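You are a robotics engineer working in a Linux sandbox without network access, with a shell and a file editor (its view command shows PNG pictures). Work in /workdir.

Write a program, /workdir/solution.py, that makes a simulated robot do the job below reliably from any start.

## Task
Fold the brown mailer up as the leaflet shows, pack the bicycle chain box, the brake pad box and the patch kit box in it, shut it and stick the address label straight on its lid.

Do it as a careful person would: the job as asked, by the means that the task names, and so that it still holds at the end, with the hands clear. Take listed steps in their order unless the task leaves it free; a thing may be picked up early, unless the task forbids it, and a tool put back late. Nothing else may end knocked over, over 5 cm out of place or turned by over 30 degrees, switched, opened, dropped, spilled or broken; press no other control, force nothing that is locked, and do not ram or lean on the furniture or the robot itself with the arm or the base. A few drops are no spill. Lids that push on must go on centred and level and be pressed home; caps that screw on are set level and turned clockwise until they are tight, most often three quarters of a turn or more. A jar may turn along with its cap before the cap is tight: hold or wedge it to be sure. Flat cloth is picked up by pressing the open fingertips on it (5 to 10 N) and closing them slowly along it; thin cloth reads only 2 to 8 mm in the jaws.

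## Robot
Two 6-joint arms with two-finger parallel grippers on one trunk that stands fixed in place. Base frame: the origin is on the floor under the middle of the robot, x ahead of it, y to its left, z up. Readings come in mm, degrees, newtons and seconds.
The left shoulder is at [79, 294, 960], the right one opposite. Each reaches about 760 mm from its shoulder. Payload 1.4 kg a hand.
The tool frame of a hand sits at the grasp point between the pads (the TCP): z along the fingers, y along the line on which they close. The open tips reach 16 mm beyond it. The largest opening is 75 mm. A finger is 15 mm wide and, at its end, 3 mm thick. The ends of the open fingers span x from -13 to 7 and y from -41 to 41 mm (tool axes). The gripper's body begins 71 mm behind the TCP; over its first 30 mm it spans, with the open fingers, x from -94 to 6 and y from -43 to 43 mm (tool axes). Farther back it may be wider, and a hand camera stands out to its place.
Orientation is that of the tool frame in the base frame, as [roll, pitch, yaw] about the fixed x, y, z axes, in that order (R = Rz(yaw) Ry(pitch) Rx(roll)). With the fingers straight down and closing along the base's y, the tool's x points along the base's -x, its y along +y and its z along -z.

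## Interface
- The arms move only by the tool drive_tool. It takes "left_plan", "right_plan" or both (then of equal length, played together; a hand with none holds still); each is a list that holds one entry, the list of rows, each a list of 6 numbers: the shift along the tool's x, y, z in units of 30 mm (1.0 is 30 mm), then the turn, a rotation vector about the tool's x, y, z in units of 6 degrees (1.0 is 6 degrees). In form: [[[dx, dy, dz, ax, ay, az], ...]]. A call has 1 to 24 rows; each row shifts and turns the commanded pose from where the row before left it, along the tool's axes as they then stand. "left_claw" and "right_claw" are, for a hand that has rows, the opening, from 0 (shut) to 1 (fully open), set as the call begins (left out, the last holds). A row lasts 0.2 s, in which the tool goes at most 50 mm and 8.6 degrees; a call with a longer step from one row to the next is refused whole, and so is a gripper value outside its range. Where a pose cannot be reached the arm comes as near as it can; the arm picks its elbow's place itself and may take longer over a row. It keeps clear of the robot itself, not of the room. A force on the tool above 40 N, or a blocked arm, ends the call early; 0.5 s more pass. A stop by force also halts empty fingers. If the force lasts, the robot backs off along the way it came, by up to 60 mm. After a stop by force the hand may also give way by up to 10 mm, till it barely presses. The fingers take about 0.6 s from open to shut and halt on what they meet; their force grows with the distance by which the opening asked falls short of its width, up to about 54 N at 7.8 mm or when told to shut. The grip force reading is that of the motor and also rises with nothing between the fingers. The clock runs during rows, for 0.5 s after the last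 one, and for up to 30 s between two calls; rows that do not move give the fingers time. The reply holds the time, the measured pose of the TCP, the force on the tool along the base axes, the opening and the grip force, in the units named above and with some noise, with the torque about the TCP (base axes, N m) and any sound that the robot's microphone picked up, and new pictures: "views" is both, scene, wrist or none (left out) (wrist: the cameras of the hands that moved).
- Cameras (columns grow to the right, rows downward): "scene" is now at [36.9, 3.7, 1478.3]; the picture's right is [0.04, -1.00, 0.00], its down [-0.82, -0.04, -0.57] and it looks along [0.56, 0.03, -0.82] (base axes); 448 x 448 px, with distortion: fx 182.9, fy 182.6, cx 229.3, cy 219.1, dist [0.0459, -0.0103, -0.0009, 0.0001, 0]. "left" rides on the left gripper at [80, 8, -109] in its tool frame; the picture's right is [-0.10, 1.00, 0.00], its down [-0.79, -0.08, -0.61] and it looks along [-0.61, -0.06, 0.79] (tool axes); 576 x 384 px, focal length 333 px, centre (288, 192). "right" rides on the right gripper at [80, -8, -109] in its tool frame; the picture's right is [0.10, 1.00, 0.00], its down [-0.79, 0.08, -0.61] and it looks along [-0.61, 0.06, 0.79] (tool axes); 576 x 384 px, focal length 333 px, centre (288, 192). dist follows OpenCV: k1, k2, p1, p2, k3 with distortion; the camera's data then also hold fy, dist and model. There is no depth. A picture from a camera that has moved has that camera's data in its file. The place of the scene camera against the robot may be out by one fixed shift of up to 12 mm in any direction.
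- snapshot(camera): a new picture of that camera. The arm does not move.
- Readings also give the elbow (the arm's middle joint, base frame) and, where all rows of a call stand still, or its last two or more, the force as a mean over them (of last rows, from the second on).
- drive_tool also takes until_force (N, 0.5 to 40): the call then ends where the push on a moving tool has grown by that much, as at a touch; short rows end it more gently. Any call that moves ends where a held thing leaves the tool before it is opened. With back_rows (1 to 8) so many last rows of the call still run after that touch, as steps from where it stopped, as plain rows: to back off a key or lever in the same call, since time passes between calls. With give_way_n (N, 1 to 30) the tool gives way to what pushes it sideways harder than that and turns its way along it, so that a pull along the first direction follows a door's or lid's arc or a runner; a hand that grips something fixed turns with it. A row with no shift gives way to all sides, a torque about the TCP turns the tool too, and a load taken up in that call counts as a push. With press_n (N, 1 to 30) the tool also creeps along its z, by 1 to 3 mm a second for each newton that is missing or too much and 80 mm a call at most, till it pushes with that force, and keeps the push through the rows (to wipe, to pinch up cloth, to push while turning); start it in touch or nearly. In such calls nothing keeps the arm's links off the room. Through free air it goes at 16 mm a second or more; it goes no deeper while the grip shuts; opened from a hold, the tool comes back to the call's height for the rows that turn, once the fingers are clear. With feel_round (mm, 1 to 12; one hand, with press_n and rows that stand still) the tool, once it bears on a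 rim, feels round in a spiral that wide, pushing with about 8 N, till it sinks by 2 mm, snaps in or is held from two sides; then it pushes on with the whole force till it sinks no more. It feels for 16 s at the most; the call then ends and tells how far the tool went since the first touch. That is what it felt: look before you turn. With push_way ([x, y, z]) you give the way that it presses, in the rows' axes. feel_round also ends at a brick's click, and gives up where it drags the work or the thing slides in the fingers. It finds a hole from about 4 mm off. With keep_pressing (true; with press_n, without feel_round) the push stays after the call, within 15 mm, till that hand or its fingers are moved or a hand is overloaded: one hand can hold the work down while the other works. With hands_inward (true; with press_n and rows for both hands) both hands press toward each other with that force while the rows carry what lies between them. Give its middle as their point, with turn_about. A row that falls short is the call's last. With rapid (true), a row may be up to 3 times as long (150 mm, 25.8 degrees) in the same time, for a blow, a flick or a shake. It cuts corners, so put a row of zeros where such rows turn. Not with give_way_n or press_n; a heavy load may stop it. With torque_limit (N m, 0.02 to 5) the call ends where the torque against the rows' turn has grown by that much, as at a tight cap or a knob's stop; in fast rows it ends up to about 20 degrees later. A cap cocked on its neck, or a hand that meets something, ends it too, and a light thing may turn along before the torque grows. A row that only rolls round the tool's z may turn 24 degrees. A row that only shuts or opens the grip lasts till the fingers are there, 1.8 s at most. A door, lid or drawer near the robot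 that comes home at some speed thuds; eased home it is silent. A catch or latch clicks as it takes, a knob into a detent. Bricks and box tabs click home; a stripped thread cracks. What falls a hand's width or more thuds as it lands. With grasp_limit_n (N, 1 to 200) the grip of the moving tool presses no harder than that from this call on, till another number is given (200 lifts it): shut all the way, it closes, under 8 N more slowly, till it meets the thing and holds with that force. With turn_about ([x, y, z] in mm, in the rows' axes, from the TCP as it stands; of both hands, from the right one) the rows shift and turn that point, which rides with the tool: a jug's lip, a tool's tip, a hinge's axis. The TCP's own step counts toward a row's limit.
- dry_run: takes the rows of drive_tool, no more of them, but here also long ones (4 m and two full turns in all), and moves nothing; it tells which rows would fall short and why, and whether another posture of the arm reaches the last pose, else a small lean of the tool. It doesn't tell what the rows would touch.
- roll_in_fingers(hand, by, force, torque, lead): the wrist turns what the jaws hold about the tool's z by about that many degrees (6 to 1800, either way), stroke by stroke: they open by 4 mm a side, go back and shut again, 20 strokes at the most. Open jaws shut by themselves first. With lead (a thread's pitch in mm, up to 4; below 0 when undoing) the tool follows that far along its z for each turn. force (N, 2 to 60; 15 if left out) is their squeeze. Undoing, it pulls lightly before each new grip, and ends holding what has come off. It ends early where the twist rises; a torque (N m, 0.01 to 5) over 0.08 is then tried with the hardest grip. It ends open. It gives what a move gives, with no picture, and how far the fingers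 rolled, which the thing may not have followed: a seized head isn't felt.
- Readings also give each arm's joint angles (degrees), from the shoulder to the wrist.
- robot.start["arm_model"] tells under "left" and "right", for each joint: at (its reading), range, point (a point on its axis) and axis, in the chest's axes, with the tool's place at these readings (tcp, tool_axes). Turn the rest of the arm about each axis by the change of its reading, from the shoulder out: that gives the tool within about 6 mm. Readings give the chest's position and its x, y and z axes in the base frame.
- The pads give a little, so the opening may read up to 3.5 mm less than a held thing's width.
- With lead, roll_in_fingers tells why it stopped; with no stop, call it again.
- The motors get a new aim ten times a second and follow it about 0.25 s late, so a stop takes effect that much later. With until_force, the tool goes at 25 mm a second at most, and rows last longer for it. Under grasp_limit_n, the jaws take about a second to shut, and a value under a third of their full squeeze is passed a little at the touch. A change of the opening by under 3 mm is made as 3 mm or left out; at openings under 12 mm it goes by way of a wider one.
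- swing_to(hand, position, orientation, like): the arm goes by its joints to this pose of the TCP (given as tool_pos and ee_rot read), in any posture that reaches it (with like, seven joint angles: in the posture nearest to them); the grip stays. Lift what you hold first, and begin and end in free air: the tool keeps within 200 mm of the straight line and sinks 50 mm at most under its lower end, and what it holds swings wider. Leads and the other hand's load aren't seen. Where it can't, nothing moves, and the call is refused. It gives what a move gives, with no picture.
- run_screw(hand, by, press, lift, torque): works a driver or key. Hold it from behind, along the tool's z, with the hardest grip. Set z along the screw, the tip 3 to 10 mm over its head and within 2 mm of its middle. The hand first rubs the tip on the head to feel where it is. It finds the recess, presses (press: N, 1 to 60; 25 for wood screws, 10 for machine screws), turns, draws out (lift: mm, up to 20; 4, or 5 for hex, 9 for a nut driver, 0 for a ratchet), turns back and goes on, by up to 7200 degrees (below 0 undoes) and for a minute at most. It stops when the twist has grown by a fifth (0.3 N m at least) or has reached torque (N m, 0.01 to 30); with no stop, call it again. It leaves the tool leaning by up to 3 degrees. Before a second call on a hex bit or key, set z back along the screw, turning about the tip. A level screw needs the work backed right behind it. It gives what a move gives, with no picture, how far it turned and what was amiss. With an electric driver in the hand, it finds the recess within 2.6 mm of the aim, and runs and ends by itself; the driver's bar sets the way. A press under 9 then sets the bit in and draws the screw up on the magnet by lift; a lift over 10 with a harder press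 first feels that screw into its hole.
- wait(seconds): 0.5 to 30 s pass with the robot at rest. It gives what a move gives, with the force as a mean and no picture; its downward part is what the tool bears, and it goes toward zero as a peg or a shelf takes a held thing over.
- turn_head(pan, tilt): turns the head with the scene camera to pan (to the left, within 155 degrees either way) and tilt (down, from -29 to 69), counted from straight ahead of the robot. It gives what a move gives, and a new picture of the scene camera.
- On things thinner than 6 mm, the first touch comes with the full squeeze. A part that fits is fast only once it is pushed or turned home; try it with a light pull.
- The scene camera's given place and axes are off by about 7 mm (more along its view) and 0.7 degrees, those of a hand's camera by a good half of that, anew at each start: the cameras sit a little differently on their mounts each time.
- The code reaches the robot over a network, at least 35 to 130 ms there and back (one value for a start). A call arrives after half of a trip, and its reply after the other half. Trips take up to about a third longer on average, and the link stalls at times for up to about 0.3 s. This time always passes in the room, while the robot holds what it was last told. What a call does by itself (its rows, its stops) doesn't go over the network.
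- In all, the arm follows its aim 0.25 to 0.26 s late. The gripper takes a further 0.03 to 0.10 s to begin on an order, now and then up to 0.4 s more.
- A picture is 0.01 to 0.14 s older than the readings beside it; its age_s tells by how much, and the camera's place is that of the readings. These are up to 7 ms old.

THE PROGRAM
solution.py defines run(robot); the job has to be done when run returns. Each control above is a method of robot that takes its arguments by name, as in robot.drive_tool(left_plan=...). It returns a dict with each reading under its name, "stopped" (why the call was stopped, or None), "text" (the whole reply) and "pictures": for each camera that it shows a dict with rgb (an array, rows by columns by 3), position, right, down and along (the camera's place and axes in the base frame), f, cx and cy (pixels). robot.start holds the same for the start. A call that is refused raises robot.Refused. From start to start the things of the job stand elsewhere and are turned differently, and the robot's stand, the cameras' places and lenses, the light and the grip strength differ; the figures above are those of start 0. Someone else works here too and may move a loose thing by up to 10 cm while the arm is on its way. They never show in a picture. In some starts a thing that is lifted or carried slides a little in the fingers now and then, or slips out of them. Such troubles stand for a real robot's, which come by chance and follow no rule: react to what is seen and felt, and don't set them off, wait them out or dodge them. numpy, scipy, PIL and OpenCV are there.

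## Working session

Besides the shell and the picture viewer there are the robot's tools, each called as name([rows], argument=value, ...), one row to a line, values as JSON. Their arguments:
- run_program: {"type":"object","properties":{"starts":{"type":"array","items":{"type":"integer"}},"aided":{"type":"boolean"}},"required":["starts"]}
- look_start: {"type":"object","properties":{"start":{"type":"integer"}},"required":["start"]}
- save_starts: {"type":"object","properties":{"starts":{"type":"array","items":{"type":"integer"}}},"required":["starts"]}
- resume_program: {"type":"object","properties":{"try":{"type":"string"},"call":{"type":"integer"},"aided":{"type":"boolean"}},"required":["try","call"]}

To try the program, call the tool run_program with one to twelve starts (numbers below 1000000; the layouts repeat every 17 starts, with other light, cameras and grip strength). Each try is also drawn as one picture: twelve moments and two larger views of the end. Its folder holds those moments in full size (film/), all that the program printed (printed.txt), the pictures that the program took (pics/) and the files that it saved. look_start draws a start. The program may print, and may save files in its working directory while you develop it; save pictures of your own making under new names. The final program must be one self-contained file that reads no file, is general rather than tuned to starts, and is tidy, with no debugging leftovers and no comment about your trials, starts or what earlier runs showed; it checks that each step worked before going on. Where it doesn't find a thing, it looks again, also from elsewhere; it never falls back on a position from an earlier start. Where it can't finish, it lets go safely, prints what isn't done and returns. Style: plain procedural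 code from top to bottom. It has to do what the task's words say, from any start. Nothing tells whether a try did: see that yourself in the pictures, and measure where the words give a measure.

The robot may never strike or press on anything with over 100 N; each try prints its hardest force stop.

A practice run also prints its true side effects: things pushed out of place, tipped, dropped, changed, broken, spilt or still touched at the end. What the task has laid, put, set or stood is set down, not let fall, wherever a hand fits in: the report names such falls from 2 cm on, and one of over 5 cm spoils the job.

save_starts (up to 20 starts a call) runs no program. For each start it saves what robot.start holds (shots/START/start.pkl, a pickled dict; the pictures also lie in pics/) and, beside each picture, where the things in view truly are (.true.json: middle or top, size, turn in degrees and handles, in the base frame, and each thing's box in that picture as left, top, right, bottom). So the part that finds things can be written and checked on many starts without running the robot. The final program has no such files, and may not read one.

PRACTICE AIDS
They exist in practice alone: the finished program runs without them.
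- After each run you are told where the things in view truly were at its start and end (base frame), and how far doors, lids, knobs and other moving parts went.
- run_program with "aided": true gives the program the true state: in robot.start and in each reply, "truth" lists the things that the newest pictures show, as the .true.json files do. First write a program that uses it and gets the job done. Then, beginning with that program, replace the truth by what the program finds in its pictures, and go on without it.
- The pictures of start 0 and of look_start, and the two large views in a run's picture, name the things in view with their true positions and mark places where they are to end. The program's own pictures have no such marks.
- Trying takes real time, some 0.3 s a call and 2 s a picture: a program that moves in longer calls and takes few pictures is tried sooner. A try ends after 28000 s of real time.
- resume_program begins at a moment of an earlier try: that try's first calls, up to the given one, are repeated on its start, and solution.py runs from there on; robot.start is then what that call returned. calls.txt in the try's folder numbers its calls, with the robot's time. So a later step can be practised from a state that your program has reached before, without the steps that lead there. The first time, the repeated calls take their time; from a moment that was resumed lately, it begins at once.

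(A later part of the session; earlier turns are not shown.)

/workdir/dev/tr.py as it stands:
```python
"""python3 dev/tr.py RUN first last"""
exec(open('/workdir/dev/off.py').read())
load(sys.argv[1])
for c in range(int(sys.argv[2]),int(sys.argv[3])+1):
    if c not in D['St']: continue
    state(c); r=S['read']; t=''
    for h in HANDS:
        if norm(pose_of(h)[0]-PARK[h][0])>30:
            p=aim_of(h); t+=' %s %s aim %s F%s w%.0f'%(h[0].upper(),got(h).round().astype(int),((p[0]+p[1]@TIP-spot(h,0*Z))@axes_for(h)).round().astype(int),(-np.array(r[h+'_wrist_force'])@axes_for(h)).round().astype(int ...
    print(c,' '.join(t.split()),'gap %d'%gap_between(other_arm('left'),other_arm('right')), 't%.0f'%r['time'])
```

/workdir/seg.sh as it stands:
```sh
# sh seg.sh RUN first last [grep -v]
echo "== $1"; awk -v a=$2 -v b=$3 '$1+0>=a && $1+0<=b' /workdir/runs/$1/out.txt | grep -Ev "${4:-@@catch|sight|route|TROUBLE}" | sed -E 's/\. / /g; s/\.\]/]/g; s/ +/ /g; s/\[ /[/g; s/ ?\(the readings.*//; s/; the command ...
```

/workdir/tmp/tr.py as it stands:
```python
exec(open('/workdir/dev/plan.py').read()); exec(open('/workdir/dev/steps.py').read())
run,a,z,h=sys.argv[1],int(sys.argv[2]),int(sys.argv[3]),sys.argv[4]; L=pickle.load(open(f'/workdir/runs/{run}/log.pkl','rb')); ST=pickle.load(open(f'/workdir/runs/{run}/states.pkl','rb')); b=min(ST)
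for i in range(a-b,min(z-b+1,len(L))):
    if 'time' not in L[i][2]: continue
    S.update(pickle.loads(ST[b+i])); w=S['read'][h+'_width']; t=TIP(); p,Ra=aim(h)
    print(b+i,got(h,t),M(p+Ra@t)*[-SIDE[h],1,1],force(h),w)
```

View /workdir/runs/088_start219/film.png

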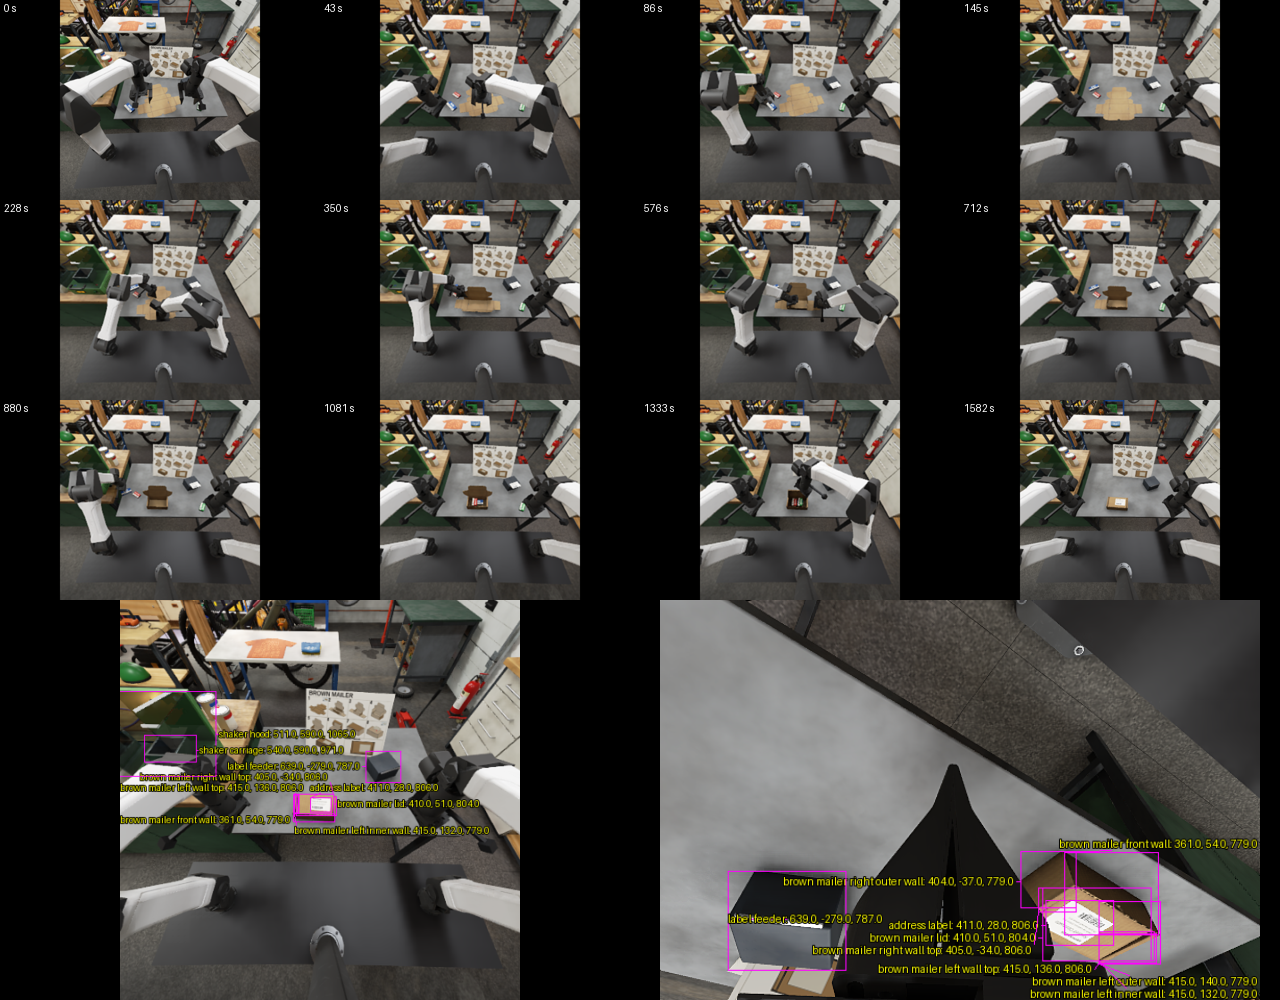

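```bash
cd /workdir && sh seg.sh 088_start204 825 879 '@@catch|route|@shut'; cat runs/088_start207/out.txt | grep -v sight | sed -n '4,30p' | cut -c1-200; python3 dev/tr.py 088_start207 84 96
```

```text
== 088_start204
834 look 0.97 at [409 77 -92] err [-1.2 5 -0.1] fw+29 l+9 llw+9 lwt-6 liw+7 rlw+7 rwt-4 riw+5 | fw=89 bw=91 l=92 tf=88 lfe=89 lbe=89 llw=96 low=90 lwt=94 liw=85 rfe=89 rb
834 STEP sticking the label on 
836 sight left 0.83 121 at [407 77 -92] err [-2.6 5.2 0 ] fw+29 tf-5 llw+9 lwt-6 liw+7 rlw+7 rwt-4 riw+5
837 label 0.40 [-19.7 -15 0.3] 0.00 
840 look at label [522.3 -270.7 74.8] 0.91 err [-2.7 -1.7 0.8]
840 pitch 28 15.3 
846 @ready r [330 76 75] [-0 -0 -0] w36 B[1 0 0] t0
850 @pinched r [339 112 76] [0 1 -1] w0 B[1 0 0] t0
852 @rock r [339 114 78] [1 0 3] w2 10 2.5 B[1 0 0] t0
854 @rock r [339 113 78] [-1 3 2] w3 -10 1.8 B[1 0 0] t0
856 @taken r [338 94 84] [0 -6 12] w1 B[1 0 0] t0
857 resync right [-7.9 -3.8 23.3] 
860 !! heard: thud, thud
860 !! 14 (right hand): the held thing left the tool
865 sight left 0.89 50 at [407 77 -92] err [-3.1 5.2 0.1] fw+29 tf-5 rlw+7 rwt-4 riw+5
866 label 0.26 [-26.1 -32.4 -85.7] 44.4 
866 TROUBLE the label is not between the fingers 
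53 look at label [ 666.7 -160.3 99. ] 0.79 err [-2.3 -2.3  1. ]
54 stages [372. 42. -92.5] [410. 76. -91.] 
54 STEP moving the patch kit box aside 
56 look at patch kit box [ 431.9 -236.7 15.5] 0.81 err [-0.1 -0.7  0.5]
56 shift patch kit box [ 431.9 -236.7 -164.5] 0 [ 436. -280. 0.] 
58 look at patch kit box [ 431.2 -236.5 -164.1] 0.80 err [-0.8 -0.5  0.9]
62 picked patch kit box 36.8 [-1. -0.1 -1.4] 
73 STEP raising the front and back walls 
77 !! ped in row 24 (left hand): the arm was blocked; the commanded pose is now the measured one
77 TROUBLE the arm was stopped: stopped in row 24 (left hand): the arm was blocked; the commanded pose is now the measured one 
91 look 0.87 at [ 450.  140. -102.] err [ 3.2  2.3 -0.6]  | 
91 STEP raising the front and back walls 
95 !! he arm was blocked (hand on something outside); the commanded pose is now the measured one
95 TROUBLE the arm was stopped: stopped in row 24 (left hand): the arm was blocked (hand on something outside); the commanded pose is now the measured one 
109 look 0.87 at [ 447.  139. -101.] err [1.8 1.8 0.3] lbe-4 | 
109 STEP raising the front and back walls 
113 !! ped in row 24 (left hand): the arm was blocked; the commanded pose is now the measured one
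113 TROUBLE the arm was stopped: stopped in row 24 (left hand): the arm was blocked; the commanded pose is now the measured one 
127 look 0.84 at [442. 139. -99.] err [ 2.1  2.6 -0.3] lbe-5 | 
127 STEP raising the front and back walls 
CRASH [('run', 1310), ('main', 1249), ('work', 1242), ('require', 311)] RuntimeError('raising the front and back walls did not succeed')
END calls 127 sim 232.4 real 343 cpu 22
84 R [160 2 29] aim [155 5 39] F[0 0 1] w0 gap 210 t133
85  gap 428 t136
86 L [ 57 -70 200] aim [ 55 -69 205] F[0 2 1] w0 gap 356 t138
87 L [ 57 -70 200] aim [ 55 -69 205] F[0 2 1] w0 gap 356 t138
88  gap 428 t141
89 R [122 -55 166] aim [120 -57 173] F[ 3 -2 -1] w0 gap 118 t144
90 R [122 -55 166] aim [120 -57 173] F[ 3 -2 -1] w0 gap 118 t144
91  gap 426 t147
92 L [105 -1 42] aim [106 6 48] F[ 0 0 -1] w0 gap 446 t154
93 L [105 -2 42] aim [106 6 48] F[1 0 0] w0 R [110 25 36] aim [102 30 48] F[-1 1 -1] w0 gap 112 t158
94 L [104 -1 42] aim [106 7 48] F[1 0 0] w0 R [111 25 36] aim [103 30 48] F[-1 1 -1] w0 gap 112 t158
95 L [83 -1 10] aim [83 -1 10] F[0 0 0] w0 R [122 29 12] aim [122 29 12] F[1 0 0] w0 gap 105 t164
96 L [82 -4 7] aim [83 -1 10] F[-1 0 -1] w0 R [126 26 8] aim [122 29 12] F[ 1 -1 0] w0 gap 107 t165
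```

```bash
cd /workdir; ls; wc -l final/*
```

```text
__pycache__
build.sh
dev
dry_all.sh
final
last.sh
mk.sh
outs.sh
pics
runs
seg.sh
shots
solution.py
start0
tmp
  107 final/a_geometry.py
  196 final/b_vision.py
  183 final/c_motion.py
  164 final/d_looking.py
  163 final/e_walls.py
  135 final/f_sides.py
  113 final/g_boxes.py
   55 final/h_lid.py
   70 final/i_label.py
   61 final/j_main.py
 1247 total
```

```bash
cd /workdir; cat final/c_*
```

```text
#: What the program knows, kept in S. A hand's errors are six joint offsets, a turn and a shift of its camera, and a shift of its arm
S = {}
BOXES = {'bicycle chain box': (2, (95, 45, 20)), 'brake pad box': (0, (70, 42, 18)), 'patch kit box': (1, (75, 38, 20))}
LABEL_SIZE = (85, 60, 0)
LABEL_HEIGHT = 825.5
PARK = {hand: (np.array([230, 300.*SIDE[hand], 960]), rot_z(-30*SIDE[hand])@DOWN) for hand in HANDS}
def require(condition, trouble):
    if not condition: raise RuntimeError(trouble)
def reach(hand, pose):
    """How many degrees a pose leaves to the nearest joint limit, the arm's stretch counted alike; negative if out of reach."""
    q, slack = solve(hand, pose); q = q-S['error'][hand][:6]
    return min(*(q-JOINT_LOW), *(JOINT_HIGH-q), slack/1.5)
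def read_pose(hand): return np.array(S['read'][hand+'_tool_pos'], float), Rotation.from_euler('xyz', S['read'][hand+'_ee_rot'], degrees=True).as_matrix()
def width_of(hand): return S['read'][hand+'_width']
def truly(hand, pose, error=None):
    """Where the hand truly is when it reads this pose."""
    error = S['error'][hand] if error is None else error
    return moved(forward(hand, inverse(hand, pose)+error[:6]), error[12:])
def reading_for(hand, pose):
    """The command that takes the hand to this pose, or as near as its joints allow."""
    error = S['error'][hand]; require(reach(hand, pose) > -20, 'the '+hand+' arm cannot reach there')
    return forward(hand, np.clip(inverse(hand, moved(pose, -error[12:]))-error[:6], JOINT_LOW+.5, JOINT_HIGH-.5))
def pose_of(hand): return truly(hand, read_pose(hand))
def aim_of(hand): return truly(hand, S['command'][hand])
def tip_of(hand, tip=TIP):
    p, R = pose_of(hand)
    return p+R@tip
def with_tip(point, R, tip=TIP): return point-R@tip, R
#: Moving
def note(reply): S['read'] = reply; S['clicks'] += 'click' in reply['text']
def drive(commands, claw=None, **options):
    """Sends the hands through lists of commanded poses, one for each row."""
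    count = max(len(poses) for poses in commands.values()); commands = {hand: (poses+poses[-1:]*count)[:count] for hand, poses in commands.items()}
    for first in range(0, count, 24):
        call = dict(options)
        for hand, poses in commands.items():
            poses = [S['command'][hand]]+poses[first:first+24]
            call[hand+'_plan'] = [[np.r_[R.T@(b-a)/30, turn_of(R.T@T)/6].tolist() for (a, R), (b, T) in zip(poses, poses[1:])]]
            if claw is not None and first == 0: call[hand+'_claw'] = float(np.clip(claw/75, 0, 1))
        note(S['robot'].drive_tool(**call))
        if S['read']['stopped']: return carry_on({hand: poses[first:] for hand, poses in commands.items()})
        short = {hand: float(mm) for hand, mm in re.findall(r'(left|right) hand out of reach.*?short by ([\d.]+) mm', S['read']['text'])}; S['astray'].update(short)
        S['command'].update({hand: poses[first:first+24][-1] if short.get(hand, 0) < 8 else read_pose(hand) for hand, poses in commands.items()})
        require(max(short.values(), default=0) < 8, 'an arm fell short of its pose')
def carry_on(commands):
    """A stop takes both commands back to where the hands are. Where card has only slid from open jaws, the move is finished."""
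    stopped = S['read']['stopped']; wanted = S['command']; S['command'] = {hand: read_pose(hand) for hand in HANDS}
    require('held thing' in stopped and not S['carried'], 'the arm was stopped: '+stopped)
    for hand in S['held']: go(hand, truly(hand, wanted[hand]), step=10)
    row = re.search(r'row (\d+)', stopped); row = int(row[1])-1 if row else -1
    drive({hand: rows_through(hand, [truly(hand, pose) for pose in poses[row:]], 10, 5) for hand, poses in commands.items()})
def rows_through(hand, poses, step, twist):
    rows = []; last = aim_of(hand)
    for pose in poses:
        count = math.ceil(max(norm(pose[0]-last[0])/step, norm(turn_of(last[1].T@pose[1]))/twist, 1e-6))
        rows += [reading_for(hand, between(last, pose, (i+1)/count)) for i in range(count)]; last = pose
    return rows
def go(hand, *poses, step=25., twist=7., rest=0, claw=None, **options):
    """Moves in straight lines through the poses; claw is the opening in mm."""
    rows = rows_through(hand, poses, step, twist)
    drive({hand: rows+rows[-1:]*rest}, claw, **options)
def grip(hand, claw, rows=2, **options): drive({hand: [S['command'][hand]]*rows}, claw, **options)
def pause(seconds): note(S['robot'].wait(seconds=seconds))
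def settle(hand, pose):
    """Corrects the command until the soft arm rests at the pose."""
    for _ in range(3):
        p, R = pose_of(hand); aim = aim_of(hand)
        if norm(pose[0]-p) < .8: return
        require(norm(aim[0]-p) < 40, 'something is in the way of the '+hand+' arm')
        go(hand, (aim[0]+pose[0]-p, pose[1]@R.T@aim[1]))
def sag(hand): return aim_of(hand)[0]-pose_of(hand)[0]
def pushing(hand, pose, force, tip=TIP):
    """The aim that makes the tip, resting at this pose, push with this force."""
    q = inverse(hand, pose); _, points, axes = chain(hand, q)
    bend = np.degrees((axes*np.cross((pose[0]+pose[1]@tip-points)/1000, force)).sum(1)/JOINT_STIFFNESS)
    return forward(hand, q+bend+JOINT_STICTION*np.tanh(bend/.2))
def lag(hand): return inverse(hand, S['command'][hand])-inverse(hand, read_pose(hand))
def track(hand, *poses, limit=16., **options):
    """Follows the poses one by one, leading each by the lag that the load causes, up to about limit newtons."""
    most = np.array([4, 6, 5, 16, 14, 8])
    for pose in poses:
        share = min(1, limit/(norm(S['read'][hand+'_wrist_force'])+1e-9))
        go(hand, forward(hand, inverse(hand, pose)+np.clip(lag(hand)*share, -most, most)), **options)
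def arrive(hand, pose, within=1.2, tries=5, **options):
    """Pushes on until the tip has reached the pose."""
    for _ in range(tries):
        if norm(tip_of(hand)-pose[0]-pose[1]@TIP) < within: return
        track(hand, pose, rest=1, **options)
def ease(hand, *poses, **options):
    """Goes through the poses while the lead fades."""
    lead = lag(hand)
    go(hand, *[forward(hand, inverse(hand, pose)+lead*(1-(i+1)/len(poses))) for i, pose in enumerate(poses)], **options)
def relax(hand):
    """Takes the command back to where the hand is, so that it does not jump when it lets go."""
    go(hand, pose_of(hand), step=10, rest=1)
def withdraw(hand, distance): go(hand, backed(aim_of(hand), distance))
#: Keeping clear of things. A block is a rotation, a middle and half its size
def block(place, size, base=TABLE, offset=0.):
    R = rot_z(place[2])
    return R, np.array([place[0], place[1], base+size[2]/2])+offset*R[:, 1], np.array(size)/2
BODY = [block((0, 0, 0), (160, 160, 1500), 0), block((0, 0, 0), (334, 872, 856), 0), block((60, 290, 0), (128, 76, 986), 0), block((60, -290, 0), (128, 76, 986), 0)]
def mailer_blocks():
    return [(R, R@(outline.max(0)+outline.min(0))/2+t, np.ptp(outline, axis=0)/2+Z*CARD/2) for R, t, outline in zip(*panel_poses(S['place'], S['angles']), OUTLINES)]
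def room_blocks():
    """The table, what stands behind and beside it, and the robot's own body."""
    front, right, left = S['table']
    return [block((front+350, (left+right)/2, 0), (700, 950, 100), TABLE-100), block((front+580, (left+right)/2, 0), (200, 950, 400)), block((600, left+170, 0), (1200, 300, 130)), block((600, left+250, 0), (1200, 300, 450)), *BODY]
def dispenser_blocks():
    if 'label' not in S['things']: return []
    return [block(S['things']['label'], (124, 122, 77), offset=53), block(S['things']['label'], (85, 60, 4), LABEL_HEIGHT-2)]
def fixed_blocks(): return room_blocks()+dispenser_blocks()
def box_blocks(but=None): return [block(place, BOXES[name][1]) for name, place in S['things'].items() if name in BOXES and name != but]
def surroundings(but=None): return fixed_blocks()+box_blocks(but)+(mailer_blocks() if S['place'] is not None else [])
def beads(hand, pose, width):
    """The arm and what it carries as points and their radii."""
    parts = arm_parts(hand, pose, width)+[(pose[0]+S['load'][hand]@pose[1].T, 0)]
    return np.vstack([points for points, radius in parts]), np.concatenate([[radius]*len(points) for points, radius in parts])
def other_arm(hand): return beads(OTHER[hand], pose_of(OTHER[hand]), width_of(OTHER[hand]))
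def distance_to(blocks, points, radii=0):
    R, middle, half = map(np.array, zip(*blocks)); beyond = abs((points-middle[:, None])@R)-half[:, None]
    return (np.linalg.norm(beyond.clip(0), axis=2)+beyond.max(2).clip(None, 0)-radii).min()
def gap_between(a, b):
    """The room between two sets of beads, with a margin round the arms' links."""
    (points, radii), (others, other_radii) = a, b
    return (cdist(points, others)-(radii+13*(radii > 30))[:, None]-(other_radii+13*(other_radii > 30))).min()
def joint_path(hand, a, b, step, twist):
    """The poses after a on the way to b, with all joints turning evenly."""
    coarse = [forward(hand, a+(b-a)*share) for share in np.linspace(0, 1, 7)]
    count = math.ceil(6*max(max(norm(q[0]-p[0])/step, norm(turn_of(p[1].T@q[1]))/twist, 1e-3) for p, q in zip(coarse, coarse[1:])))
    return [forward(hand, a+(b-a)*(i+1)/count) for i in range(count)]
def route(hand, goal, width):
    """Joint angles to pass on the way to the goal, chosen to keep clear of everything known."""
    blocks = surroundings(); other = other_arm(hand)
    def cost(a, b):
        arms = [beads(hand, pose, width) for pose in joint_path(hand, a, b, 22, 9)]
        room = np.array([min(distance_to(blocks, *arm), gap_between(arm, other)+4) for arm in arms])
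        return (1+np.exp((14-room.clip(-25))/4)).sum(), room.min()
    start = aim_of(hand); ends = [inverse(hand, start), inverse(hand, goal)]
    if cost(*ends)[1] > 18: return ends
    out = np.array([-50, 60*SIDE[hand], 50]); middle = between(start, goal, .5)
    vias = [via for pose in (start, goal) for via in (backed(pose, 60), moved(pose, 70*Z), moved(pose, out))]+[moved(middle, 110*Z), moved(middle, 2*out), PARK[hand]]
    nodes = ends+[inverse(hand, via) for via in vias if reach(hand, via) > 2]; costs = np.zeros((len(nodes), len(nodes)))
    for i, j in zip(*np.triu_indices(len(nodes), 1)): costs[i, j] = cost(nodes[i], nodes[j])[0]+2
    before = shortest_path(costs, directed=False, indices=1, return_predecessors=True)[1]; path = [0]
    while path[-1] != 1: path.append(before[path[-1]])
    LOG('route', hand, path, min(cost(nodes[i], nodes[j])[1] for i, j in zip(path, path[1:])))
    return [nodes[i] for i in path]
def travel(hand, goal, claw=None):
    """Moves through free air to the goal. The opening is set on the way or, where there is no room for that, at the goal."""
    early = claw is not None and distance_to(surroundings(), *beads(hand, aim_of(hand), claw)) > 25
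    nodes = route(hand, goal, claw if early else width_of(hand)); rows = []
    for a, b in zip(nodes, nodes[1:]):
        rows += [reading_for(hand, pose) for pose in joint_path(hand, a, b, 36, 7.5)]; rows.append(rows[-1])
    if early: drive({hand: rows}, claw, grasp_limit_n=200)
    else: drive({hand: rows})
    if claw is not None and abs(claw-width_of(hand)) > 1.5: grip(hand, claw, 3, grasp_limit_n=200)
def park(*hands):
    """Moves the hands out of the way, and makes sure that the robot holds the command that the program thinks it has."""
    for hand in hands:
        if norm(aim_of(hand)[0]-PARK[hand][0]) > 8: travel(hand, PARK[hand])
        if hand in S['astray'] or norm(sag(hand)) > 14 or norm(turn_of(pose_of(hand)[1].T@aim_of(hand)[1])) > 4:
            p, R = S['command'][hand]; LOG('resync', hand, sag(hand)); S['astray'].discard(hand)
            note(S['robot'].swing_to(hand=hand, position=p.tolist(), orientation=Rotation.from_matrix(R).as_euler('xyz', degrees=True).tolist(), like=S['read'][hand+'_joint angles']))
#: Poses in the mailer's frame, mirrored for the hand
def axes_for(hand, place=None): return rot_z((S['place'] if place is None else place)[2])*[-SIDE[hand], 1, 1]
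def way(hand, v): return axes_for(hand)@np.asarray(v, float)
def spot(hand, point): return np.array([*S['place'][:2], TABLE])+way(hand, point)
def put(hand, point, R, tip=TIP): return with_tip(spot(hand, point), R, tip)
def got(hand, tip=TIP): return (tip_of(hand, tip)-spot(hand, 0*Z))@axes_for(hand)
def facing(hand, fingers, camera):
    """The orientation with the fingers along one direction and the camera on the side of another."""
    z = unit(way(hand, fingers)); y = unit(cross(z, way(hand, camera)))
    return np.array([cross(y, z), y, z]).T
def leaning(hand, yaw, out=0., near=0.):
    """Fingers down, the camera to the front (yaw 0) or outward (yaw 90); then the hand leans outward and to the front."""
    lean = turn([near, out, 0])
    return facing(hand, lean@-Z, lean@[sin(yaw), -cos(yaw), 0])
def finger(hand, R, width, side):
    """The tip, in the tool's frame, of the finger that lies on this side."""
    return TIP+Y*np.sign(R[:, 1]@way(hand, side))*(width/2+1.7)
def nose(hand, R, ahead):
    """The part of the shut fingertips that is foremost in this direction."""
    return TIP+[7, 3, 0]*np.tanh(3*way(hand, ahead)@R)
```

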